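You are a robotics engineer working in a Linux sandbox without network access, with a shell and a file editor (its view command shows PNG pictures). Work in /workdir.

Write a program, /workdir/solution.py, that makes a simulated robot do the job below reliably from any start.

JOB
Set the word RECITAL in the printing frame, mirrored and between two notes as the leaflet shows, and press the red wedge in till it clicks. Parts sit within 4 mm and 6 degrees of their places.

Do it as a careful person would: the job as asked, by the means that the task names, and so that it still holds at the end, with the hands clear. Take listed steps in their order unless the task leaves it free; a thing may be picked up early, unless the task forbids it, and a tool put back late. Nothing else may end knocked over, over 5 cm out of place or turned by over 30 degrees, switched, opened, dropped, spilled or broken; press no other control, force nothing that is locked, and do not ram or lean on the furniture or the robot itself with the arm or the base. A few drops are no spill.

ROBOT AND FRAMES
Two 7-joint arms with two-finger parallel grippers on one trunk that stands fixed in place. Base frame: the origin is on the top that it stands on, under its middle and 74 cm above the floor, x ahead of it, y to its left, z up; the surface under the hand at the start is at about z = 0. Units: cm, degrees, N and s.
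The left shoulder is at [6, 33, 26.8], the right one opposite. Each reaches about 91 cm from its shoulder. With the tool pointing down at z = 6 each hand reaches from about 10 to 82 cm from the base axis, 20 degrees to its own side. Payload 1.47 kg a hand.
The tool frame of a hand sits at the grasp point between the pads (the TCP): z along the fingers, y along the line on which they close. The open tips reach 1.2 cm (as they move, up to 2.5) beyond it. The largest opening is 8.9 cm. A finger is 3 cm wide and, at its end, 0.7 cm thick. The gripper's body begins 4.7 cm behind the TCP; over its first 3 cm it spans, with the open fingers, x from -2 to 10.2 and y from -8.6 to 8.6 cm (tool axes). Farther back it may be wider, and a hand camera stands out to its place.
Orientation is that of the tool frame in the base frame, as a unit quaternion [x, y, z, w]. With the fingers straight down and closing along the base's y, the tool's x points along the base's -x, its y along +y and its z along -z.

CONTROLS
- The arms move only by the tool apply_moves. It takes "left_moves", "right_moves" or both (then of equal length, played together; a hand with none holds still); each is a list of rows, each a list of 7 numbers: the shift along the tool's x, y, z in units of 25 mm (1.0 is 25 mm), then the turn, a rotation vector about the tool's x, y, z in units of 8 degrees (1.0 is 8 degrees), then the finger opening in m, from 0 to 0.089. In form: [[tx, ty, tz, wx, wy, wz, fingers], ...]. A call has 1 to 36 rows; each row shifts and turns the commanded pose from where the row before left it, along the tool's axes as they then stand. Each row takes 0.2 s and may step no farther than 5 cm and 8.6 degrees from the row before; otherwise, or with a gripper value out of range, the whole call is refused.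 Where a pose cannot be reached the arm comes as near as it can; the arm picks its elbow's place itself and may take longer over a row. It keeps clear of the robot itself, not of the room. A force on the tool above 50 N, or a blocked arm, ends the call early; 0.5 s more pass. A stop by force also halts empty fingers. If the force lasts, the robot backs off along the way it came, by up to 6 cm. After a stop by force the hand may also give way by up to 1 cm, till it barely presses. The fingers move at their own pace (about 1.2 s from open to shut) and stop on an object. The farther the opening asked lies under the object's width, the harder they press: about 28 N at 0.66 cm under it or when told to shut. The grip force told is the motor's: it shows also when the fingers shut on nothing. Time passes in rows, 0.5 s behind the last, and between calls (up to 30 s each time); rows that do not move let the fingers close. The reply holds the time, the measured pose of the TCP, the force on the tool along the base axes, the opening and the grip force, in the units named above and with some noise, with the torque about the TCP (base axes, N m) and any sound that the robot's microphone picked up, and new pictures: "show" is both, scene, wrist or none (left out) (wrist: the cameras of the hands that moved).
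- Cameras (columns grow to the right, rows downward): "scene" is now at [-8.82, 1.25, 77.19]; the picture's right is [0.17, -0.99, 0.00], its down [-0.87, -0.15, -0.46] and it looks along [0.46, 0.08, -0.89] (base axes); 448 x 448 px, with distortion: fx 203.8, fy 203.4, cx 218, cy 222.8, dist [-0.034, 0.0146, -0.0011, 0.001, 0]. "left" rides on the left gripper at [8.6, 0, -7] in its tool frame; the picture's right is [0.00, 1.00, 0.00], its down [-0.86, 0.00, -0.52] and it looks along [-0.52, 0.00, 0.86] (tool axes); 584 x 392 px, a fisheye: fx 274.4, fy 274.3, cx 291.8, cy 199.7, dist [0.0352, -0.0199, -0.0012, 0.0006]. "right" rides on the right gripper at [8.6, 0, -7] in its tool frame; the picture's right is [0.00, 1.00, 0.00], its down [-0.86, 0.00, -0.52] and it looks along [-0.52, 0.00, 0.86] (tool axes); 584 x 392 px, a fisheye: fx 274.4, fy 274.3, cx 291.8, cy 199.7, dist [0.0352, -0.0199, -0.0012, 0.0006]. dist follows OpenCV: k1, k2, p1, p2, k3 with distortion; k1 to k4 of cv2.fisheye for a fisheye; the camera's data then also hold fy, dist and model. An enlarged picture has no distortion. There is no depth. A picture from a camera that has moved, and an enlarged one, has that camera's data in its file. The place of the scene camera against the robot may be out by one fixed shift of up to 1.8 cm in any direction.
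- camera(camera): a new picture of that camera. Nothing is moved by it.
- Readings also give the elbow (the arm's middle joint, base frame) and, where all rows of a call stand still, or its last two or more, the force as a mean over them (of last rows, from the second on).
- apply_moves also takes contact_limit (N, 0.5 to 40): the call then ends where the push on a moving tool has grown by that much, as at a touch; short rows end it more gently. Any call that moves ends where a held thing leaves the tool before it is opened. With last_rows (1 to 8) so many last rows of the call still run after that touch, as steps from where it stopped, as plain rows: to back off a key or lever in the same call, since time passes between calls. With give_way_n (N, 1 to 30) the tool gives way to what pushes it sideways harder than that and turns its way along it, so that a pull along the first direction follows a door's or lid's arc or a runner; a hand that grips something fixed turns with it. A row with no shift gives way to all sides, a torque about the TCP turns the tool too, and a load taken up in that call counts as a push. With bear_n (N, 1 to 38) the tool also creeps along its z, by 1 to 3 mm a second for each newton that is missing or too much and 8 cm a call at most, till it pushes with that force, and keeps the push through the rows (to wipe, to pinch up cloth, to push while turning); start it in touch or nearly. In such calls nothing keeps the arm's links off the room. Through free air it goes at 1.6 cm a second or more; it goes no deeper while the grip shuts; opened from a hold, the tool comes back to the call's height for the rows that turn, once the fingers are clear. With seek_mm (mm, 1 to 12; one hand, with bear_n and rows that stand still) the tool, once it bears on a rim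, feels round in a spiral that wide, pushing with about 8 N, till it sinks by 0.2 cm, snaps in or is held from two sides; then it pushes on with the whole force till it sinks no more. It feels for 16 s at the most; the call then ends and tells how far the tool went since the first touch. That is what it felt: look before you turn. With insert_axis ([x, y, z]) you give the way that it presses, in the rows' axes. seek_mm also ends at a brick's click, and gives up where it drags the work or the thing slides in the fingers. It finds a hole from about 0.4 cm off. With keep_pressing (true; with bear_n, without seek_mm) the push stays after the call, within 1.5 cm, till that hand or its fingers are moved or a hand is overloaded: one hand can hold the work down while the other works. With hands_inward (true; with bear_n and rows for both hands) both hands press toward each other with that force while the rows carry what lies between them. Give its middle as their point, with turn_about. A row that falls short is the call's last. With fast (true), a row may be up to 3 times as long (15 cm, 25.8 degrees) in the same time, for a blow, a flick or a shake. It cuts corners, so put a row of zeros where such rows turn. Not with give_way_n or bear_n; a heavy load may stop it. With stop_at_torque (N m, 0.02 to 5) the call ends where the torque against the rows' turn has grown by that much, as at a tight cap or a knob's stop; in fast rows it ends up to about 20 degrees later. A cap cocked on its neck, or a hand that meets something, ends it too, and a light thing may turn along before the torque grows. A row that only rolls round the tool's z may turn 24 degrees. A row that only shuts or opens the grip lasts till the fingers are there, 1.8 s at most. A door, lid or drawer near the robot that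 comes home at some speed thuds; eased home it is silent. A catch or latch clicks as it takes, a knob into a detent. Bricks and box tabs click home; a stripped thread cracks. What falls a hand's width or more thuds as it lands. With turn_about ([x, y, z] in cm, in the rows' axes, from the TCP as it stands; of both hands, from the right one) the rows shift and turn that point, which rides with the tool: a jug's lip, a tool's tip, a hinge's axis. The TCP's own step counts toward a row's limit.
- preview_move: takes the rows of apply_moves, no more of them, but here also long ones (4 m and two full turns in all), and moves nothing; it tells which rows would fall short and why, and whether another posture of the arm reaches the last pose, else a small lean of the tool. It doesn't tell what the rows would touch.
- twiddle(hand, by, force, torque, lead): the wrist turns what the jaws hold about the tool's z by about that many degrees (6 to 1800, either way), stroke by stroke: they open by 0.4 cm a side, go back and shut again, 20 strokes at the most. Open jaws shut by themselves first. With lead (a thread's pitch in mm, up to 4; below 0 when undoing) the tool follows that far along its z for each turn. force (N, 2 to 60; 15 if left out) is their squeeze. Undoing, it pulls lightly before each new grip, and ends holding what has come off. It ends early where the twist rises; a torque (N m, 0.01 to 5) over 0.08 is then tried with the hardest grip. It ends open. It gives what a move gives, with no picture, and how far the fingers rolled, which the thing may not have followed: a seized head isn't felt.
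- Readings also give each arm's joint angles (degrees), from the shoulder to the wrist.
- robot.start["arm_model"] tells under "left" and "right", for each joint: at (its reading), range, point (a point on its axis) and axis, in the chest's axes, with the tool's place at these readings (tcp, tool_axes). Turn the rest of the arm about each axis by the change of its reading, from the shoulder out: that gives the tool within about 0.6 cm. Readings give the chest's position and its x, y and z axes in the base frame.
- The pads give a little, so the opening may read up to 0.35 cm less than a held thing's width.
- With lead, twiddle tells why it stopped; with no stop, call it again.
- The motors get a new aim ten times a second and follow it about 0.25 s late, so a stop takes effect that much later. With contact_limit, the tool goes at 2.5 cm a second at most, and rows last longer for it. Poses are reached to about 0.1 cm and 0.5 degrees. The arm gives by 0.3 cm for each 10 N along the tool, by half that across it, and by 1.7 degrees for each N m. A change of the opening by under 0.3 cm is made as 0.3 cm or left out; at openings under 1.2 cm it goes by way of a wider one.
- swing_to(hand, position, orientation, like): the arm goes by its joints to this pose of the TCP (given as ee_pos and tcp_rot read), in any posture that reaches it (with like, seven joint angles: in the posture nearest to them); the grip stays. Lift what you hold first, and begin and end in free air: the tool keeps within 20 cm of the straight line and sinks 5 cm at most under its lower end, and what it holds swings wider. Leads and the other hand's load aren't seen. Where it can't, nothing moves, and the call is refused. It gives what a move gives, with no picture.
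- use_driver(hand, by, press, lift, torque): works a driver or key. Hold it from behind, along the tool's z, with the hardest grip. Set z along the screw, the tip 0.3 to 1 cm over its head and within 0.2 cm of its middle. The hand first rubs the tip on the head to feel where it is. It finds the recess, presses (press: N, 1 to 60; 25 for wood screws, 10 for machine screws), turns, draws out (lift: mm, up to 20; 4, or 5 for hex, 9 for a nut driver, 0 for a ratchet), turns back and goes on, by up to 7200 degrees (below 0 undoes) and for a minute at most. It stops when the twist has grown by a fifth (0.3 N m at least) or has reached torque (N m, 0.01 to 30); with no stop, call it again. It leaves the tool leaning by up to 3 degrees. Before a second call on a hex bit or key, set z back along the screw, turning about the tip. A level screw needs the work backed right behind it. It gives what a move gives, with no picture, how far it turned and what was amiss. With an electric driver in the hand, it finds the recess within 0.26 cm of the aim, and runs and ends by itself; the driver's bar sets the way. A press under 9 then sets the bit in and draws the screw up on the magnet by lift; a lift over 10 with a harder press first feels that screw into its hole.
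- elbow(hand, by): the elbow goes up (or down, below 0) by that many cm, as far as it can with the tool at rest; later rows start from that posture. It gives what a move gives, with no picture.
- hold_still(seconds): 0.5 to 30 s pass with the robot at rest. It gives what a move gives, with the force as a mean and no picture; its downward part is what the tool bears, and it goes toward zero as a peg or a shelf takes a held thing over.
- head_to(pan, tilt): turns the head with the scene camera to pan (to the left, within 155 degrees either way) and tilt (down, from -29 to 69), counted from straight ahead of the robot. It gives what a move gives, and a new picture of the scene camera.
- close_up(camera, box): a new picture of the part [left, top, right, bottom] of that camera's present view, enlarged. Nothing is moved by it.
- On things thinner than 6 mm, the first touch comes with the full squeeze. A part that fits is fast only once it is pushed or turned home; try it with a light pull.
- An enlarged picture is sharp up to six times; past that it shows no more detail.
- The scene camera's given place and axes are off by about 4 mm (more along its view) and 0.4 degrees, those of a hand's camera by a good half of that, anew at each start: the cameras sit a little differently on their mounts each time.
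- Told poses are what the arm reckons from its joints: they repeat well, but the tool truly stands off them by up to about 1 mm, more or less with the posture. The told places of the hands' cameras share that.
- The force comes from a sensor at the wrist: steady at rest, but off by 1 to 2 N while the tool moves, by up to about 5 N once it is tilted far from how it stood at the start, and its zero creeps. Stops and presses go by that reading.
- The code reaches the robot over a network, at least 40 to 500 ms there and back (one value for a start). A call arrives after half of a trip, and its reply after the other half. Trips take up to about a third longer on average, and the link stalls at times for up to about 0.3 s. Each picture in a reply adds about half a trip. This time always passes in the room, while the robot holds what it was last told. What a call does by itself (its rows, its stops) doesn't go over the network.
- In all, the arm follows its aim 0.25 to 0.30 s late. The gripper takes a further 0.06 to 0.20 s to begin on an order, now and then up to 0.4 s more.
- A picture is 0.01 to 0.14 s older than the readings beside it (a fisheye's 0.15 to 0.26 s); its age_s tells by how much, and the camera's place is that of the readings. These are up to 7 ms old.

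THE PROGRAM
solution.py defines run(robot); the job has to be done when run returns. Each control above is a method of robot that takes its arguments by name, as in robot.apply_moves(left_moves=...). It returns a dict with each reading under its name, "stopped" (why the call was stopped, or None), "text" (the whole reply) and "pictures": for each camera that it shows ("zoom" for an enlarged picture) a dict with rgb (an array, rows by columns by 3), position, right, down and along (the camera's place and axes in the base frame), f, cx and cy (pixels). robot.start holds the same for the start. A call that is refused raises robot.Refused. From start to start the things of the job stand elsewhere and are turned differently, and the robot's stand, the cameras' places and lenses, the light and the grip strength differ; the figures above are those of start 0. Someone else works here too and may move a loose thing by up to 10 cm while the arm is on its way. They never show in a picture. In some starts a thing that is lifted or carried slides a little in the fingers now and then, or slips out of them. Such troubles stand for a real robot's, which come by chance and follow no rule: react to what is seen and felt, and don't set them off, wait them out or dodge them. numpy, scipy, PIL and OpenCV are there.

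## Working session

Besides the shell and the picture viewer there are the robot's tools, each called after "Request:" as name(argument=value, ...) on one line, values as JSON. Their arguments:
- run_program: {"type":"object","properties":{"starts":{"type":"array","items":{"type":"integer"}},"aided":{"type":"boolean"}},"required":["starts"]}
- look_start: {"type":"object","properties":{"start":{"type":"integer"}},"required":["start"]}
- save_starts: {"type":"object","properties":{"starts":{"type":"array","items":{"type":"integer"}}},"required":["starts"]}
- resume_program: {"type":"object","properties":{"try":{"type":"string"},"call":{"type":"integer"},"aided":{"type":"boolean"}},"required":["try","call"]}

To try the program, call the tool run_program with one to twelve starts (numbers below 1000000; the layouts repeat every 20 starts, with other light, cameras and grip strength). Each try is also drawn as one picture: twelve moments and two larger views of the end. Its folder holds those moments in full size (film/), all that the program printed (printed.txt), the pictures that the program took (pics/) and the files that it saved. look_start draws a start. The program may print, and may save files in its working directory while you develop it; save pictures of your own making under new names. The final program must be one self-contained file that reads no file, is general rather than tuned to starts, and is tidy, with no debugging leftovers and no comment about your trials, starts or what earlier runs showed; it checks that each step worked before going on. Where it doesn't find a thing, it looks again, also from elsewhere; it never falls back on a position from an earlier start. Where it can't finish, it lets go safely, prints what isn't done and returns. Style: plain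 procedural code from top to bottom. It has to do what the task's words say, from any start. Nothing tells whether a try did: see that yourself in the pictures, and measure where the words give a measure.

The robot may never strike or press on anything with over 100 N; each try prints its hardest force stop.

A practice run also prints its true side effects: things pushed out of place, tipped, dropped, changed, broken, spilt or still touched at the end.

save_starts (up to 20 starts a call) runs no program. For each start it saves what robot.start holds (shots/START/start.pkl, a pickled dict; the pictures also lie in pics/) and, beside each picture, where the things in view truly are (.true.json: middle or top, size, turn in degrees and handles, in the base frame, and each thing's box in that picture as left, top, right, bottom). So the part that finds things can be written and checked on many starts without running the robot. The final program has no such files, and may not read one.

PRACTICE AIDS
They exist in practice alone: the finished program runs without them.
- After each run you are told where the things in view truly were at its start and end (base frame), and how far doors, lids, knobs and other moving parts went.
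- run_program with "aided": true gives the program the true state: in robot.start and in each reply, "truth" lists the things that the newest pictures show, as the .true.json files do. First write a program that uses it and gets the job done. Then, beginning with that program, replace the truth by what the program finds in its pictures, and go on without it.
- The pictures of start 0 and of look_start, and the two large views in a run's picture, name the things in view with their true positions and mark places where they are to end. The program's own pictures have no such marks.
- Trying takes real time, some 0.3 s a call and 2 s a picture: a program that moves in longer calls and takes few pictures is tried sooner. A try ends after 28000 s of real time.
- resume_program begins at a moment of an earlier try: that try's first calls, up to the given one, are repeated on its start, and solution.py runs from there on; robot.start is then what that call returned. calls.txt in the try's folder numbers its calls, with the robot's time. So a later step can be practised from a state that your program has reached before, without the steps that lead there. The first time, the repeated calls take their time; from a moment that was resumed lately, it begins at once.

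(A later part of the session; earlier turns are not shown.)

Request:
run_program(starts=[0], aided=true)

```text
start 0: the program ran to its end; ended at 1396 s after 801 calls; force stops 0; side effects: none; picture: runs/010_start0/film.png
truly, at the start (base frame, cm): printing frame middle [22.4, 5.3, 0.8], turned -110.0 degrees; music note block middle [36.5, 28.7, 1.8], turned 112.0 degrees; letter l block middle [18.5, -11.8, 1.8], turned 85.0 degrees; letter a block middle [37.9, 22.9, 1.8], turned -45.0 degrees; letter t block middle [19.8, 36.3, 1.8], turned -158.0 degrees; letter i block middle [38.3, 37.4, 1.8], turned 124.0 degrees; letter c block middle [40.0, -18.3, 1.7], turned 78.0 degrees; letter e block middle [20.0, -20.8, 1.8], turned 111.0 degrees; letter r block middle [21.9, 24.4, 1.8], turned -119.0 degrees; music note block middle [28.7, -16.3, 1.8], turned 73.0 degrees; red locking wedge middle [26.9, -23.8, 1.4], turned 180.0 degrees; type setting leaflet middle [54.9, -4.9, 13.3], turned -91.0 degrees; letter f block middle [28.3, 26.0, 1.8], turned -97.0 degrees; second type board middle [28.5, -20.5, 0.3], turned -90.0 degrees; first type board middle [28.8, 30.0, 0.3], turned -97.0 degrees; blue paint bottle middle [63.0, 33.1, 7.8], turned -68.0 degrees
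truly, at the end (base frame, cm): printing frame middle [22.4, 5.3, 0.8], turned -110.0 degrees; music note block middle [26.2, 14.1, 1.9], turned -110.0 degrees; letter l block middle [25.6, 12.3, 1.9], turned -110.0 degrees; letter a block middle [24.7, 10.1, 1.9], turned -111.0 degrees; letter t block middle [23.8, 7.6, 1.9], turned -111.0 degrees; letter i block middle [23.1, 5.8, 1.9], turned 69.0 degrees; letter c block middle [22.5, 4.1, 1.9], turned -111.0 degrees; letter e block middle [21.7, 2.1, 1.9], turned -111.0 degrees; letter r block middle [21.0, -0.1, 1.9], turned -111.0 degrees; music note block middle [20.2, -2.1, 1.9], turned -110.0 degrees; red locking wedge middle [26.9, -23.8, 1.4], turned -179.0 degrees; second type board middle [28.5, -20.5, 0.3], turned -90.0 degrees; type setting leaflet middle [54.9, -4.9, 13.3], turned -91.0 degrees; orange jotter middle [56.5, -51.5, 1.8], turned -95.0 degrees; black jotter middle [56.5, -51.5, 0.6], turned -87.0 degrees
-23.78   1.4 ] yaw 1.6 rest 1 lean 0.0 misfit 0.004 sure True TRUE [26.9, -23.8, 1.4] yaw -179.0 tilt 90
[772 1345] plan wedge ('right', 'rest0', 'cost 6.0 tilt -25', array([  6., -14.,  11., 151.,   9.,  67.,   9.]))
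[775 1350] examine r [ 26.94 -23.78   1.4 ] d10 -> wedge [ 27.14 -23.84   1.53] yaw 92.3 rest 1 lean 3.9 misfit 0.004 sure False TRUE [26.9, -23.8, 1.4] yaw -179.0 tilt 90
[775 1350] plan wedge ('right', 'rest0', 'cost 6.7 tilt -26', array([ 43., -19.,  -2., 157., -21.,  63., -39.]))
[778 1355] examine r [ 27.14 -23.84   1.53] d9 -> wedge [ 26.93 -23.92   1.4 ] yaw 1.9 rest 1 lean 0.0 misfit 0.002 sure True TRUE [26.9, -23.8, 1.4] yaw -179.0 tilt 90
[778 1355] plan wedge ('right', 'rest0', 'cost 6.0 tilt -25', array([ 22., -14.,  -5., 152.,   6.,  67.,  12.]))
[781 1359] examine r [ 26.93 -23.92   1.4 ] d10 -> wedge [ 27.08 -23.79   1.52] yaw -88.9 rest 2 lean 3.6 misfit 0.004 sure False TRUE [26.9, -23.8, 1.4] yaw -179.0 tilt 90
wedge: its pose stays in doubt
[785 1367] plan wedge ('right', 'rest0', 'cost 10.3 tilt -36', array([-14., -31.,   4., 170.,  43.,  61.,  51.]))
[789 1377] examine r [ 27.08 -23.79   1.52] d9 -> wedge [ 26.97 -23.76   1.4 ] yaw 1.6 rest 1 lean 0.0 misfit 0.003 sure True TRUE [26.9, -23.8, 1.4] yaw -179.0 tilt 90
[789 1377] plan wedge ('right', 'rest0', 'cost 6.0 tilt -25', array([  6., -14.,  11., 151.,   9.,  67.,   9.]))
[792 1381] examine r [ 26.97 -23.76   1.4 ] d10 -> wedge [ 27.14 -23.78   1.54] yaw -89.0 rest 1 lean 4.3 misfit 0.004 sure False TRUE [26.9, -23.8, 1.4] yaw -179.0 tilt 90
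[792 1381] plan wedge ('right', 'rest0', 'cost 8.7 tilt -36', array([ -7., -30.,  -3., 170.,  39.,  59.,  54.]))
[795 1386] examine r [ 27.14 -23.78   1.54] d9 -> wedge [ 26.96 -23.75   1.4 ] yaw 1.6 rest 2 lean 0.0 misfit 0.003 sure True TRUE [26.9, -23.8, 1.4] yaw -179.0 tilt 90
[795 1386] plan wedge ('right', 'rest0', 'cost 6.0 tilt -25', array([  6., -14.,  11., 151.,  10.,  67.,   9.]))
[798 1391] examine r [ 26.96 -23.75   1.4 ] d10 -> wedge [ 27.14 -23.77   1.54] yaw -89.0 rest 1 lean 4.2 misfit 0.004 sure True TRUE [26.9, -23.8, 1.4] yaw -179.0 tilt 90
[798 1391] plan wedge ('right', 'rest0', 'cost 8.7 tilt -36', array([-14., -30.,   4., 170.,  43.,  61.,  51.]))
[801 1395] examine r [ 27.14 -23.77   1.54] d9 -> wedge [ 26.98 -23.75   1.4 ] yaw 1.6 rest 1 lean 0.0 misfit 0.004 sure True TRUE [26.9, -23.8, 1.4] yaw -179.0 tilt 90
wedge: its pose stays in doubt
Not done: the wedge could not be set
[801 1395] real time 971
```

```bash
cd /workdir; ls; ls dev runs; cat dev/build.sh; wc -l dev/*.py; cat dev/p1_base.py dev/p2_arm.py
```

```text
dev
pics
runs
shots
solution.py
start0
v
dev:
build.sh
e1.py
e2.py
e3.py
e4.py
hook.py
kin0.py
mont.py
off.py
p1_base.py
p2_arm.py
p3_fit.py
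p4_move.py
p5_see.py
p6_plan.py
p7_job.py
truth.py
xlib.py

runs:
002_start2
003_start0
004_start0
005_start2
006_start2
007_start2
008_start0
009_start0
010_start0
#!/bin/bash
cd /workdir
cat dev/p[0-9]_*.py > solution.py
[ "$1" = dev ] && cat dev/hook.py >> solution.py
python3 -c "import ast;ast.parse(open('solution.py').read())" && wc -l solution.py
   24 dev/e1.py
   41 dev/e2.py
   40 dev/e3.py
   36 dev/e4.py
   81 dev/hook.py
   34 dev/kin0.py
   10 dev/mont.py
   31 dev/off.py
  189 dev/p1_base.py
  177 dev/p2_arm.py
  260 dev/p3_fit.py
  103 dev/p4_move.py
  301 dev/p5_see.py
  145 dev/p6_plan.py
  250 dev/p7_job.py
    9 dev/truth.py
   47 dev/xlib.py
 1778 total
"""Sets RECITAL in the printing frame, mirrored and between two notes, and presses the wedge home.

Lengths are in cm, angles in degrees. A pose is a pair (place, rotation matrix) in the base frame.
"""
from types import SimpleNamespace

import cv2
import numpy as np
from scipy.linalg import block_diag
from scipy.optimize import least_squares
from scipy.spatial.distance import cdist
from scipy.spatial.transform import Rotation

# ---------------------------------------------------------------- the parts

# The leaflet's steps. They fill the slot from left to right, with the frame's label in front.
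STEPS = ['note', 'L', 'A', 'T', 'I', 'C', 'E', 'R', 'note', 'wedge']

# A part's axes are those of the frame when it is set: x to the right, y to the back, z up.
WIDTH = {'note': 1.7, 'L': 2.0, 'A': 2.8, 'T': 2.6, 'I': 1.2, 'C': 2.3, 'E': 2.2, 'R': 2.4, 'F': 1.8}
SIZE = {kind: np.array([width, 3.4, 2.0]) for kind, width in WIDTH.items()}
SIZE['wedge'] = np.array([1.6, 3.2, 3.4])
RELIEF = 0.3

# Outlines of the raised faces as x, y pairs in tenths of a millimetre; a second outline is a hole.
GLYPHS = {
    'note': [[-19, 145, -19, 132, -63, 56, -65, -7, -51, -7, -44, 42, -19, 72, -17, -100, -8, -122, 4, -135,
              22, -145, 46, -142, 59, -129, 65, -112, 63, -92, 56, -74, 42, -57, 24, -47, 1, -46, 1, 145]],
    'L': [[81, 145, 42, 145, 42, -99, -81, -99, -81, -145, 81, -145]],
    'A': [[-33, 145, -118, -145, -61, -145, -44, -87, 44, -87, 61, -145, 118, -145, 33, 145],
          [0, 64, 32, -43, -32, -43]],
    'T': [[-110, 145, -110, 98, -28, 98, -28, -145, 28, -145, 28, 98, 110, 98, 110, 145]],
    'I': [[-25, 145, -25, -145, 25, -145, 25, 145]],
    'C': [[-35, 145, -71, 127, -94, 99, -60, 71, -42, 90, -14, 100, 11, 91, 33, 60, 46, 0, 33, -60, 11, -91,
           -14, -100, -42, -90, -60, -71, -94, -99, -71, -127, -35, -145, 8, -145, 43, -125, 74, -84, 88, -45,
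           94, 0, 88, 45, 74, 84, 43, 125, 8, 145]],
    'E': [[-88, 145, -88, 100, 44, 100, 44, 27, -56, 27, -56, -19, 44, -19, 44, -100, -88, -100, -88, -145,
           88, -145, 88, 145]],
    'R': [[-43, 137, -75, 113, -94, 76, -97, 48, -88, 19, -75, -1, -44, -26, -102, -145, -46, -145, 12, -33,
           50, -33, 50, -145, 101, -145, 101, 145, -8, 145],
          [-38, 82, -12, 98, 49, 99, 49, 15, -1, 14, -28, 22, -43, 38, -47, 60]],
    'F': [[-72, 145, -72, 100, 36, 100, 36, 27, -46, 27, -46, -19, 36, -19, 36, -145, 72, -145, 72, 145]],
    'wedge': [],
}

FRAME_HALF = np.array([11.55, 3.43])
FRAME_TOP = 1.6
SLOT_HALF = np.array([10.35, 1.73])
SLOT_Y = 0.5
SLOT_FLOOR = 0.78
LABEL_Y = -2.4
LABEL_HALF = np.array([3.05, 0.7])
BOARD_HALF = np.array([11.0, 9.5])
BOARD_TOP = 0.6
LEAFLET_HALF_WIDTH = 21.0
LEAFLET_HALF_DEPTH = 9.65
LEAFLET_HEIGHT = 26.5

UP = np.array([0.0, 0.0, 1.0])
SIDE = {'left': 1, 'right': -1}

W = SimpleNamespace()  # what is known about the robot and the table


class Trouble(Exception):
    """A step did not work and has to be tried anew."""


# ---------------------------------------------------------------- geometry

def turn(axis, degrees):
    """Rotation matrices about a coordinate axis."""
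    angle = np.radians(np.asarray(degrees, float))
    i, j = (axis + 1) % 3, (axis + 2) % 3
    R = np.zeros(angle.shape + (3, 3))
    R[..., axis, axis] = 1
    R[..., i, i] = R[..., j, j] = np.cos(angle)
    R[..., j, i] = np.sin(angle)
    R[..., i, j] = -np.sin(angle)
    return R


def spin(vector):
    """The rotation matrix of a rotation vector in radians."""
    return cv2.Rodrigues(np.asarray(vector, float))[0]


def turn_between(R0, R1):
    """The rotation vector in degrees that leads from R0 to R1, in the axes of R0."""
    return np.degrees(Rotation.from_matrix(R0.T @ R1).as_rotvec())


def norm(vectors):
    return np.linalg.norm(vectors, axis=-1)


def unit(vector):
    return vector / norm(vector)


def wrap(degrees):
    return (degrees + 180) % 360 - 180


def heading_of(vector):
    return np.degrees(np.arctan2(vector[1], vector[0]))


def lattice(*axes):
    """All combinations of the given coordinates, one to a row."""
    return np.stack(np.meshgrid(*axes, indexing='ij'), -1).reshape(-1, len(axes)).astype(float)


def corners(half):
    return lattice(*[(-1, 1)] * len(half)) * half


def down(heading, tilt=0.0):
    """The tool pointing down with its camera toward heading; tilt raises the camera's side."""
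    return turn(2, heading) @ turn(0, 180) @ turn(1, tilt)


def body_points(kind):
    """The corners of a part's body. The wedge's foot is chamfered."""
    half = SIZE[kind] / 2
    if kind != 'wedge':
        return corners(half)
    rings = ((half[2], 0), (0.6 - half[2], 0), (-half[2], 0.15))
    return np.vstack([lattice((-half[0] + cut, half[0] - cut), (-half[1] + cut, half[1] - cut), [z])
                      for z, cut in rings])


BODY = {kind: body_points(kind) for kind in SIZE}
ROUNDED = {kind: np.vstack([points - 0.025 * np.sign(points) * (1 - keep) for keep in np.eye(3)])
           for kind, points in BODY.items()}
FACE = {kind: [np.column_stack([np.reshape(line, (-1, 2)) / 100, np.full(len(line) // 2, SIZE[kind][2] / 2 + RELIEF)])
               for line in lines] for kind, lines in GLYPHS.items()}
OUTLINE = {kind: np.vstack([BODY[kind]] + FACE[kind]) for kind in SIZE}

# The six ways in which a part can rest, and how many quarter turns each is from upright.
RESTS = [np.eye(3), turn(1, 90), turn(1, -90), turn(0, 90), turn(0, -90), turn(1, 180)]
TURNS_NEEDED = [0, 1, 1, 1, 1, 2]


def make_part(kind, place, R):
    return SimpleNamespace(kind=kind, place=np.array(place, float), R=R, sure=False, in_row=False)


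def forget(part):
    W.loose = [other for other in W.loose if other is not part]


def lowest(kind, R):
    """How far the part reaches below its middle."""
    return -(OUTLINE[kind] @ R[2]).min()


def rest_of(R):
    """Which of RESTS is nearest to the orientation R."""
    return int(np.argmax([R[2] @ rest[2] for rest in RESTS]))


def lean_of(R):
    return np.degrees(np.arccos(min(1.0, R[2] @ RESTS[rest_of(R)][2])))


def levelled(R):
    """R with its lean taken out."""
    rest = RESTS[rest_of(R)]
    flat = R @ rest.T
    return turn(2, np.degrees(np.arctan2(flat[1, 0] - flat[0, 1], flat[0, 0] + flat[1, 1]))) @ rest


def to_world(thing, points):
    return thing.place + np.asarray(points, float) @ thing.R.T


def to_local(thing, points):
    return (points - thing.place) @ thing.R


def flat_thing(x, y, heading):
    return SimpleNamespace(place=np.array([x, y, 0.0]), R=turn(2, heading))


def outside_by(thing, half, points):
    """How far points lie outside a rectangle on the table; below 0 inside."""
    return (abs(to_local(thing, points)[..., :2]) - half).max(-1)


# ---------------------------------------------------------------- the arms and the room around them

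JOINT_LOW = np.array([-175, -116, -175, -3, -175, -95, -175])
JOINT_HIGH = np.array([175, 118, 175, 181, 175, 178, 175])
UPPER_ARM = np.array([5.25, 0, 29.3])
FOREARM = np.array([-7.75, 0, 34.25])
WRIST_TO_TCP = np.array([-7.6, 0, 24.7])
SHOULDER = {hand: np.array([6, 33 * side, 26.8]) for hand, side in SIDE.items()}
JOINT_SIGNS = {hand: np.array([-side, 1, -side, 1, -side, 1, -side]) for hand, side in SIDE.items()}
PARKED = np.array([0, -35, 0, 110, 0, 100, 0.0])
PAD_HALF_WIDTH = 1.5
CRUISE = 4.6  # the hand and what it holds stay above this height on their way

# Balls (x, y, z, radius) that fill the hand, in its own axes, and the robot's post and arm columns.
HAND_BALLS = np.array([[0, 0, 3, 3], [0, 2.8, -1, 2], [0, -2.8, -1, 2], [0, 5.2, -5, 2.3], [0, -5.2, -5, 2.3],
                       [0, 2, -7.5, 3.3], [0, -2, -7.5, 3.3], [-4, 0, -10, 2.3], [9.2, 0, -8.5, 2.8],
                       [5.5, 0, -11, 2.3], [0, 0, -13.5, 5], [0, 0, -19, 5], [0, 0, -25, 5.5]])
TRUNK_BALLS = np.array([[0, 0, 3, 5], [0, 0, 8, 5], [1.5, 0, 13, 5.5]]
                       + [[-2 - 0.11 * rise, 0, 12 + rise, 4] for rise in range(6, 66, 6)]
                       + [[6, y, z, 5.6] for y in (33, -33) for z in (1, 5, 9, 13, 17, 21)])


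def forward(hand, joints):
    """The tool's pose for joint angles (or rows of them), and the centres of the balls that fill the arm."""
    q = np.moveaxis(joints * JOINT_SIGNS[hand], -1, 0)
    upper = turn(2, q[0]) @ turn(1, q[1]) @ turn(2, q[2])
    fore = upper @ turn(1, q[3])
    last = fore @ turn(2, q[4]) @ turn(1, q[5])
    elbow = SHOULDER[hand] + upper @ UPPER_ARM
    wrist = elbow + fore @ FOREARM
    place, R = wrist + last @ WRIST_TO_TCP, last @ turn(2, q[6] + 180)
    balls = ([SHOULDER[hand] + turn(2, q[0]) @ [0, -4 * SIDE[hand], 0]]
             + [SHOULDER[hand] + share * (elbow - SHOULDER[hand]) for share in (0, 0.33, 0.67, 1)]
             + [elbow + share * (wrist - elbow) for share in (0.25, 0.5, 0.75, 1)]
             + [place + R @ ball[:3] for ball in HAND_BALLS])
    return place, R, np.stack(balls, -2)


RADII = np.concatenate([[6, 6, 6, 6, 7, 5.5, 5.5, 5, 5.5], HAND_BALLS[:, 3]])
FIRST_HAND_BALL = 9


def inverse(hand, place, R):
    """Joint angles that give a pose of the tool, for all angles of the last joint."""
    q7 = np.arange(-168, 169, 3.0)
    last = R @ turn(2, 180 - q7)
    reach = place - last @ WRIST_TO_TCP - SHOULDER[hand]
    upper, fore = norm(UPPER_ARM), norm(FOREARM)
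    in_last = np.einsum('nij,ni->nj', last, reach)
    with np.errstate(invalid='ignore'):
        q4 = np.degrees(np.arccos((norm(reach) ** 2 - upper ** 2 - fore ** 2) / (2 * upper * fore))
                        + np.arctan2(UPPER_ARM[0], UPPER_ARM[2]) - np.arctan2(FOREARM[0], FOREARM[2]))
        in_fore = turn(1, -q4) @ UPPER_ARM + FOREARM
        swing = np.arccos(in_fore[:, 2] / np.hypot(in_last[:, 0], in_last[:, 2]))
    found = []
    for sign in (1, -1):
        q6 = np.degrees(sign * swing - np.arctan2(in_last[:, 0], in_last[:, 2]))
        between = np.einsum('nij,nj->ni', turn(1, q6), in_last)
        q5 = np.degrees(np.arctan2(0, in_fore[:, 0]) - np.arctan2(between[:, 1], between[:, 0]))
        M = last @ turn(1, -q6) @ turn(2, -q5) @ turn(1, -q4)
        for s in (1, -1):
            first = np.degrees([np.arctan2(s * M[:, 1, 2], s * M[:, 0, 2]), s * np.arccos(np.clip(M[:, 2, 2], -1, 1)),
                                np.arctan2(s * M[:, 2, 1], -s * M[:, 2, 0])])
            found.append(np.column_stack([*first, q4, wrap(q5), wrap(q6), q7]))
    joints = np.vstack(found) * JOINT_SIGNS[hand]
    return joints[((joints > JOINT_LOW + 5) & (joints < JOINT_HIGH - 5)).all(1) & (abs(joints[:, 0]) < 135)]


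def leaflet_gap(points):
    """How far points are from the leaflet, which stands like a tent."""
    u, v, z = np.moveaxis(to_local(W.leaflet, points), -1, 0)
    slope = np.arctan2(LEAFLET_HALF_DEPTH, LEAFLET_HEIGHT)
    from_face = (abs(v) - LEAFLET_HALF_DEPTH) * np.cos(slope) + z * np.sin(slope)
    return np.maximum.reduce([abs(u) - LEAFLET_HALF_WIDTH, from_face, z - LEAFLET_HEIGHT])


def clearance(hand, joints, floor):
    """For rows of joint angles: the least gap to the robot, the furniture and a level. The other arm is parked."""
    balls = forward(hand, joints)[2]
    other = 'left' if hand == 'right' else 'right'
    fixed = np.vstack([TRUNK_BALLS, np.column_stack([forward(other, PARKED)[2], RADII + 2])])
    gaps = (cdist(balls[:, 4:].reshape(-1, 3), fixed[:, :3]) - fixed[:, 3]).min(1).reshape(len(balls), -1) - RADII[4:]
    own = norm(balls[:, FIRST_HAND_BALL:, None] - balls[:, None, :5]) - RADII[FIRST_HAND_BALL:, None] - RADII[:5]
    x, y, z = np.moveaxis(balls, -1, 0)
    room = np.minimum(x + 28, 68 - abs(y - W.middle))
    room[:, 4:] = np.minimum(room[:, 4:], z[:, 4:] - floor)
    if W.leaflet:
        behind = np.maximum(W.leaflet.place[0] - x, z - 19)
        room = np.minimum.reduce([room, leaflet_gap(balls) - 0.3, behind])
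    return np.minimum.reduce([gaps.min(1), own.min((1, 2)), (room - RADII).min(1)])


def strain(joints):
    """How awkward postures are."""
    off_easy = (joints - [0, 0, 0, 125, 0, 70, 0]) / [90, 80, 50, 90, 100, 90, 250]
    near_limit = np.maximum(0, 1 - np.minimum(joints - JOINT_LOW, JOINT_HIGH - joints) / 20)
    return (off_easy ** 2).sum(-1) + 2 * (near_limit ** 2).sum(-1)


def postures(hand, place, R, floor):
    """The usable joint angles for a pose, and what each costs."""
    joints = inverse(hand, place, R)
    for refused_hand, refused in W.refused:
        joints = joints[(abs(joints - refused).max(1) > 12) | (refused_hand != hand)]
    if not len(joints):
        return joints, np.zeros(0)
    gaps = clearance(hand, joints, floor)
    return joints[gaps > 0], (strain(joints) + np.maximum(0, 2 - gaps))[gaps > 0]


def find_route(hand, start, goal, floor, roundabout):
    """Postures through which the arm gets from start to goal in straight joint moves, or None."""
    leeway = min(0, clearance(hand, np.array([start, goal]), floor).min()) - 0.1

    def is_clear(route):
        return all(clearance(hand, np.linspace(a, b, int(abs(b - a).max() / 3) + 2), floor).min() > leeway
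                   for a, b in zip([start] + route, route))

    def length(route):
        return norm(np.diff([start] + route, axis=0) * [1, 1, 1, 1, 0.5, 0.5, 0.2]).sum()

    lift = np.array([0, -1.0, 0, -0.5, 0, 0.5, 0])
    routes = [[goal]] + [[(start + goal) / 2 + by * lift, goal] for by in (5, 12, 24)]
    routes += [[start + by * lift, goal + by * lift, goal] for by in (5, 12, 24)] + [[PARKED, goal]]
    chance = np.random.default_rng(len(W.refused))
    for spread in (0, 10, 20, 35, 50, 60)[2 * roundabout:]:
        if spread:
            routes = []
        for _ in range(12 * spread):
            vias = start + (goal - start) * chance.uniform([[0], [0.6]], [[0.4], [1]]) + chance.normal(0, spread, (2, 7))
            routes.append([*vias, goal])
        routes = [[np.clip(via, JOINT_LOW + 8, JOINT_HIGH - 8) for via in route[:-1]] + [goal] for route in routes]
        for route in sorted(routes, key=length):
            if clearance(hand, np.array(route), floor).min() > leeway and is_clear(route):
                return route
    return None


def fingertip(opening):
    """How far the fingertips reach beyond the TCP."""
    return np.sqrt(5.5 ** 2 - (opening / 2 - 0.9) ** 2) - 2.98


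def hand_points(opening):
    """Points on the parts of the hand that come near the table, in the tool's axes."""
    across = np.linspace(-PAD_HALF_WIDTH, PAD_HALF_WIDTH, 9)
    finger = np.vstack([lattice(across, opening / 2 + np.array(ys), fingertip(opening) - np.array(zs))
                        for ys, zs in (([0, 0.35, 0.7], [0, 0.4, 0.8]), ([0, 0.65, 1.3], [1.2, 2, 3]), ([1.8], [4, 5]))])
    half = np.vstack([finger, lattice([-1.5, 0, 1.5], [5.5, 6.4, 7.3], [-4.5, -6]),
                      lattice([-2.2, 2.2], range(6), [-4.5]), lattice([-3, 3], range(6), [-7, -9, -11]),
                      lattice([-4.5, 4.5], range(6), [-13, -15, -17]), lattice([-5.7], range(3), [-8, -9.3, -10.6, -11.8]),
                      lattice([7, 8.5, 10], [0, 1.2, 2.4], [-6.4]), lattice([11.2], [0, 1.2, 2.4], [-7.5, -8.5, -10])])
    return np.vstack([half, half * [1, -1, 1]])


def box_gap(thing, middle, half, points):
    """How far points are from a box that is given in a thing's axes."""
    beyond = abs(to_local(thing, points) - middle) - half
    return norm(np.maximum(beyond, 0)) + np.minimum(beyond.max(-1), 0)


def table_gap(points, apart_from=None):
    """How far points are from the table and all that lies on it."""
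    gaps = [points[:, 2], leaflet_gap(points) - 0.7]
    gaps += [box_gap(board, 0, [*BOARD_HALF, BOARD_TOP], points) for board in W.boards]
    in_slot = box_gap(W.frame, [0, SLOT_Y, SLOT_FLOOR + 5], [*SLOT_HALF, 5], points)
    gaps.append(np.maximum(box_gap(W.frame, 0, [*FRAME_HALF, FRAME_TOP], points), -in_slot))
    for part in known_parts():
        if part is not apart_from:
            doubt = 0 if part.in_row else 0.25
            gaps.append(box_gap(part, RELIEF / 2 * UP, (SIZE[part.kind] + RELIEF * UP) / 2, points) - doubt)
    return np.min(gaps, axis=0)


def known_parts():
    return W.loose + W.row
```

```bash
cd /workdir; cat dev/p3_fit.py dev/p4_move.py
```

```text
# ---------------------------------------------------------------- pictures

def project(picture, points):
    """The pixels at which points show."""
    v = (points - picture.place) @ picture.axes.T
    if picture.fisheye is None:
        return v[..., :2] / np.maximum(v[..., 2:], 1e-3) * picture.f + picture.centre
    radius = np.hypot(v[..., :1], v[..., 1:2]) + 1e-9
    angle = np.minimum(np.arctan2(radius, v[..., 2:]), 1.5)
    bent = angle * np.polyval([*picture.fisheye[::-1], 1], angle ** 2)
    return v[..., :2] / radius * bent * picture.f + picture.centre


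def sample(picture, layer, points, outside=0.0):
    """The values of one of a picture's layers at a 2-d array of points."""
    pixels = np.clip(project(picture, points), -1e4, 1e4).astype(np.float32)
    return cv2.remap(layer, pixels, None, cv2.INTER_LINEAR, borderValue=outside)


def in_picture(picture, points, border=2):
    pixels = project(picture, points)
    return ((pixels > border) & (pixels < np.array(picture.rgb.shape[1::-1]) - 1 - border)).all(-1)


def white_balance(rgb):
    """Gains that make the table grey."""
    pixels = rgb.reshape(-1, 3).astype(np.float32)
    light = pixels.mean(1)
    pale = (np.ptp(pixels, axis=1) < 0.25 * light) & (light > np.median(light)) & (pixels.max(1) < 250)
    colour = np.median(pixels[pale], axis=0) if pale.sum() > 500 else np.ones(3, np.float32)
    return colour.mean() / colour


def add_layers(picture, gains):
    """Tells for each pixel, from 0 to 1, how much it looks like wood or the wedge; and how light and unlike blue."""
    r, g, b = cv2.split(cv2.GaussianBlur((picture.rgb * gains).astype(np.float32), (0, 0), 0.7))
    warmth = (r - b) / (r + b + 0.6 * cv2.GaussianBlur(r + b, (0, 0), 3) + 12)
    reddish = np.clip((0.24 - (g - b) / (abs(r - b) + 4)) / 0.1, 0, 1) * np.clip((r - g - 12) / 10, 0, 1)
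    picture.wood = np.clip((warmth - 0.055) / 0.055, 0, 1) * (1 - reddish)
    picture.red = np.clip((warmth - 0.08) / 0.08, 0, 1) * reddish
    picture.light = r
    picture.unblue = 2.5 * r - 1.5 * b


# ---------------------------------------------------------------- fitting a part's model to a picture

def window(picture, place, scale, width):
    """A small pinhole view from the picture's camera, centred on place, with scale pixels to the cm."""
    along = unit(place - picture.place)
    right = unit(np.cross(picture.axes[1], along))
    size = 2 * int(scale * width / 2)
    view = SimpleNamespace(place=picture.place, axes=np.array([right, np.cross(along, right), along]), fisheye=None,
                           f=scale * norm(place - picture.place), centre=(size - 1) / 2, size=size, scale=scale)
    steps = (np.arange(size) - view.centre) / scale
    view.points = place + steps[None, :, None] * view.axes[0] + steps[:, None, None] * view.axes[1]
    return view


def paint(canvas, view, kind, place, R, body=255, face=0):
    """Draws a part: its body and the flanks of its glyph in one shade, the glyph's face in another."""
    def pixels(points):
        return np.rint(project(view, place + points @ R.T) * 16).astype(np.int32)

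    hull = cv2.convexHull(pixels(ROUNDED[kind]))
    tops = [pixels(line) for line in FACE[kind]]
    for line, top in zip(FACE[kind], tops):
        foot = pixels(line - RELIEF * UP)
        for flank in np.stack([top, np.roll(top, 1, 0), np.roll(foot, 1, 0), foot], 1):
            cv2.fillConvexPoly(canvas, flank, body, shift=4)
    cv2.fillConvexPoly(canvas, hull, body, shift=4)
    if tops and (view.place - place) @ R[:, 2] > SIZE[kind][2] / 2 + RELIEF:
        cv2.fillPoly(canvas, tops, face, shift=4)
    return canvas


def paint_hull(canvas, view, points, shade):
    points = points[(points - view.place) @ view.axes[2] > 3]
    if len(points) > 2:
        cv2.fillConvexPoly(canvas, cv2.convexHull(np.rint(project(view, points)).astype(np.int32)), shade)


def paint_label(canvas, view, shade):
    label = np.column_stack([corners(LABEL_HALF) + [0, LABEL_Y], np.full(4, FRAME_TOP)])
    paint_hull(canvas, view, to_world(W.frame, label), shade)


def paint_near_walls(canvas, view):
    """Marks those of the frame's walls that stand between the camera and the slot."""
    eye = to_local(W.frame, view.place)
    for axis, sign in ((0, 1), (0, -1), (1, 1), (1, -1)):
        inner = sign * SLOT_HALF[axis] + SLOT_Y * axis
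        if sign * (eye[axis] - inner) > 0:
            spans = [np.linspace(-half, half, 9) for half in FRAME_HALF]
            spans[axis] = (inner, sign * FRAME_HALF[axis])
            paint_hull(canvas, view, to_world(W.frame, lattice(*spans, (0, FRAME_TOP))), 1)


def blank(view):
    return np.zeros((view.size, view.size), np.uint8)


def soften(image, sigma):
    """Halves an image and blurs it by sigma pixels of the half."""
    half = cv2.resize(image, None, fx=0.5, fy=0.5, interpolation=cv2.INTER_AREA).astype(np.float32)
    return cv2.GaussianBlur(half, (0, 0), sigma)


def evidence(picture, place, red, others, scale, width=7.2):
    """A window with the colour seen in it, the other parts behind place, and which pixels count."""
    view = window(picture, place, scale, width)
    view.seen = sample(picture, picture.red if red else picture.wood, view.points)
    view.behind = blank(view)
    covered = blank(view)
    paint_label(view.behind, view, 255 * (not red))
    for other in sorted(others, key=lambda part: -norm(part.place - view.place)):
        offset = view.axes @ (other.place - place)
        if norm(offset[:2]) > width:
            continue
        if other.place[2] > place[2] - 1 and offset[2] < 0:
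            paint(covered, view, other.kind, other.place, other.R, 1, 1)
        else:
            paint(view.behind, view, other.kind, other.place, other.R, 255 * ((other.kind == 'wedge') == red))
    if place[2] < 3 and ground(place[None])[0] == SLOT_FLOOR:
        paint_near_walls(covered, view)
    view.counts = (in_picture(picture, view.points) & (covered == 0)).astype(np.float32)
    return view


def refine(view, part, sigma, rounds, shifts=None, turns=None, height_weight=0.0):
    """Shifts and turns a part, along and about the given axes or all, until its drawing matches the view.

    Its error is then the area left unmatched, and its misfit the share of that on and around itself.
    """
    blur = sigma * view.scale / 2
    seen = soften(view.seen, blur)
    weight = soften(view.counts, blur) * 2 / view.scale
    height = part.place[2] - lowest(part.kind, part.R)
    if shifts is None:
        shifts = view.axes * [[1], [1], [0.5 * norm(part.place - view.place)]]
    steps = 0.65 * sigma * block_diag(shifts, view.axes if turns is None else turns)

    def moved(pose, change):
        return pose[0] + change[:3], spin(change[3:]) @ pose[1]

    def residual(pose):
        drawn = soften(paint(view.behind.copy(), view, part.kind, *pose), blur) / 255
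        risen = pose[0][2] - lowest(part.kind, pose[1]) - height
        return np.append((drawn - seen) * weight, height_weight * risen)

    pose = part.place, part.R
    now = residual(pose)
    for _ in range(rounds):
        slopes = np.array([residual(moved(pose, step)) - residual(moved(pose, -step)) for step in steps]) / 2
        normal = slopes @ slopes.T
        change = -np.linalg.solve(normal + (2e-4 * np.trace(normal) + 1e-9) * np.eye(len(steps)), slopes @ now)
        trials = [moved(pose, np.clip(change * gain, -5, 5) @ steps) for gain in (0.5, 1.0, 2.0)]
        results = [residual(trial) for trial in trials]
        best = int(np.argmin([result @ result for result in results]))
        gained = now @ now - results[best] @ results[best]
        if gained > 0:
            pose, now = trials[best], results[best]
        if gained < 0.004 * (now @ now):
            break
    fitted = make_part(part.kind, *pose)
    fitted.error = now @ now
    shape = paint(blank(view), view, part.kind, *pose, 255, 255)
    near = soften(shape, 0.05 * view.scale) > 10
    fitted.misfit = (now[:-1][near.ravel()] ** 2).sum() / max((shape > 0).sum() / view.scale ** 2, 0.1)
    if not shape.any() or view.counts[shape > 0].mean() < 0.4:
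        fitted.misfit = 1.0
    return fitted


def first_guesses(picture, place, red, others):
    """Tries every kind of part, resting every way, around place; gives the likeliest."""
    view = evidence(picture, place, red, others, 16, 9.0)
    seen = soften(view.seen * view.counts * (view.behind == 0), 0.7)
    small = window(picture, place, 16, 5.5)
    level = np.mean(levels_near(place))
    guesses = []
    for kind in ['wedge'] if red else WIDTH:
        for rest in RESTS:
            scores = []
            for R in turn(2, np.arange(0, 360, 15)) @ rest:
                drawn = soften(paint(blank(small), small, kind, place, R), 0.7) / 255
                match = cv2.matchTemplate(seen, drawn, cv2.TM_CCORR)
                _, peak, _, at = cv2.minMaxLoc(match)
                scores.append((2 * peak - (drawn ** 2).sum(), R, (np.array(at) - (len(match) - 1) / 2) / 8))
            for i, (score, R, shift) in enumerate(scores):
                if score >= max(scores[i - 1][0], scores[(i + 1) % len(scores)][0]):
                    ray = place + shift @ view.axes[:2] - view.place
                    height = lowest(kind, R) + level
                    guesses.append((score, make_part(kind, view.place + ray * (height - view.place[2]) / ray[2], R)))
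    return [part for _, part in sorted(guesses, key=lambda guess: -guess[0])[:12]]


def same_pose(a, b, degrees):
    """Whether two orientations of a part agree. The I and the wedge look the same when turned round."""
    halves = (0, 180) if a.kind in ('I', 'wedge') else (0,)
    return a.kind == b.kind and min(norm(turn_between(a.R @ turn(2, half), b.R)) for half in halves) < degrees


def ground(points):
    """The heights of the table, a board or the frame at points."""
    heights = np.zeros(len(points))
    for board in W.boards:
        heights[outside_by(board, BOARD_HALF, points) < 0] = BOARD_TOP
    heights[outside_by(W.frame, FRAME_HALF, points) < 0] = FRAME_TOP
    heights[(abs(to_local(W.frame, points)[:, :2] - [0, SLOT_Y]) < SLOT_HALF).all(1)] = SLOT_FLOOR
    return heights


def levels_near(place):
    return np.unique(ground(place + lattice((-2, 0, 2), (-2, 0, 2), [0])))


def lowered(part, R, level, eye):
    """A part slid along the line of sight until it rests, with the orientation R, on a level."""
    ray = part.place - eye
    return make_part(part.kind, eye + ray * (level + lowest(part.kind, R) - eye[2]) / ray[2], R)


def settle(view, part):
    """The part lying flat, unless it matches the view clearly better when it leans."""
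    levels = levels_near(part.place)
    flats = [refine(view, lowered(part, levelled(part.R), level, view.place), 0.05, 5, np.eye(3)[:2], [UP])
             for level in levels]
    astray = ground(np.array([flat.place for flat in flats])) != levels
    flat = flats[np.argmin([flat.error for flat in flats] + 0.2 * astray)]
    if flat.error < part.error + (0.3 if len(levels) == 1 or lean_of(part.R) < 6 else 0.04):
        return flat
    foot = part.place[2] - lowest(part.kind, part.R)
    level = min(levels, key=lambda z: abs(z - foot))
    if foot < level + 0.35:
        part.place = lowered(part, part.R, level, view.place).place
    return part


def recognise(picture, place, red):
    """The part that shows near place, or None."""
    others = [part for part in known_parts() if part.in_row or norm(part.place - place) > 2]
    guesses = first_guesses(picture, place, red, others)
    coarse = evidence(picture, guesses[0].place, red, others, 24)
    guesses = [refine(coarse, part, 0.13, 7, height_weight=0.5) for part in guesses]
    best = min(guesses, key=lambda part: part.error)
    halves = [np.eye(3)] + [turn(axis, 180) for axis in ([0] if red else [2] if rest_of(best.R) == 0 else [])]
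    for kind in ['wedge'] if red else WIDTH:
        guesses += [refine(coarse, make_part(kind, best.place, best.R @ half), 0.13, 5, height_weight=0.5)
                    for half in halves]
    guesses.sort(key=lambda part: part.error)
    distinct = [part for i, part in enumerate(guesses) if not any(same_pose(part, g, 25) for g in guesses[:i])]
    fine = evidence(picture, guesses[0].place, red, others, 64, 6.4)
    weight = (norm(place - picture.place) / 50) ** 2
    finalists = [settle(fine, refine(fine, part, 0.05, 8, height_weight=weight)) for part in distinct[:4]]
    best = min(finalists, key=lambda part: part.error)
    lead = min([part.error for part in finalists if not same_pose(part, best, 25)], default=9.0) - best.error
    best.sure = best.misfit < 0.03 and lead > (0.015 if red else 0.2)
    best.lead = lead
    return best if best.misfit < 0.06 else None

# ---------------------------------------------------------------- moving

def do(control, **arguments):
    """Calls one of the robot's controls and keeps its readings."""
    reply = getattr(W.robot, control)(**arguments)
    W.now.update(reply)
    return reply


def tool(hand):
    return np.array(W.now[hand + '_ee_pos'], float), Rotation.from_quat(W.now[hand + '_tcp_rot']).as_matrix()


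def joints_of(hand):
    return np.array(W.now[hand + '_joint angles'], float)


def rows_to(hand, place, R, step):
    """Rows that lead the tool straight to a pose, in steps of at most step."""
    start, R0 = tool(hand)
    rotation = turn_between(R0, R)
    count = int(max(norm(place - start) / step, norm(rotation) / 5)) + 1
    shifts = [(place - start) @ R0 @ spin(np.radians(rotation) * i / count) for i in range(count)]
    return [np.r_[shift / count / 2.5, rotation / count / 8, W.opening[hand] / 100].tolist() for shift in shifts]


def glide(hand, place, R, step=1.5, **options):
    """Moves the tool straight to a pose; tells whether it got there."""
    rows = rows_to(hand, place, R, step)
    for first in range(0, len(rows), 36):
        if do('apply_moves', **{hand + '_moves': rows[first:first + 36]}, **options)['stopped']:
            return False
    return norm(tool(hand)[0] - place) < 0.3


def check_reach(hand, place, R):
    """Makes sure that the arm can glide from its present posture to a pose."""
    preview = W.robot.preview_move(**{hand + '_moves': rows_to(hand, place, R, 1.5)})
    if 'every row is in reach' not in preview['text']:
        W.refused.append((hand, joints_of(hand)))
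        raise Trouble('the arm does not get there from this posture')


def set_fingers(hand, opening):
    if abs(opening - W.opening[hand]) > 0.05:
        W.opening[hand] = opening
        do('apply_moves', **{hand + '_moves': [[0, 0, 0, 0, 0, 0, float(opening) / 100]]})


def rise(hand, height):
    """Takes the tool straight up, if it is below a height."""
    place, R = tool(hand)
    if place[2] < height - 0.5:
        glide(hand, np.array([*place[:2], height]), R)


def follow(hand, route):
    """Swings the arm through postures, in short stretches; tells whether the robot accepted them all."""
    for via in route:
        start = joints_of(hand)
        count = int((abs(via - start) / [50, 50, 50, 50, 60, 60, 150]).max()) + 1
        for joints in np.linspace(start, via, count + 1)[1:]:
            place, R, _ = forward(hand, joints)
            try:
                reply = do('swing_to', hand=hand, position=place.tolist(), like=joints.tolist(),
                           orientation=Rotation.from_matrix(R).as_quat().tolist())
            except W.robot.Refused:
                W.refused.append((hand, joints))
                return False
            if reply['stopped']:
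                raise Trouble('the arm was stopped on its way: ' + reply['stopped'])
    return True


def travel(hand, goal, floor=CRUISE):
    """Takes an arm to a posture, after parking the other one."""
    if W.working not in (None, hand):
        park(W.working)
    W.working = hand
    for attempt in range(3):
        if abs(goal - joints_of(hand)).max() < 1:
            return
        route = find_route(hand, joints_of(hand), goal, floor, attempt > 0)
        if route and follow(hand, route):
            do('hold_still', seconds=0.5)
            return
    W.refused.append((hand, goal))
    raise Trouble('the arm found no way')


def park(hand, floor=CRUISE):
    travel(hand, PARKED, floor)
    W.working = None


def cheapest_posture(hand, place, R, floor=CRUISE):
    """The cost and the joint angles of the best posture for a pose, or None."""
    joints, costs = postures(hand, place, R, floor)
    if not len(joints):
        return None
    costs = costs + norm(joints - joints_of(hand)) / 200
    return costs.min(), joints[costs.argmin()]
```

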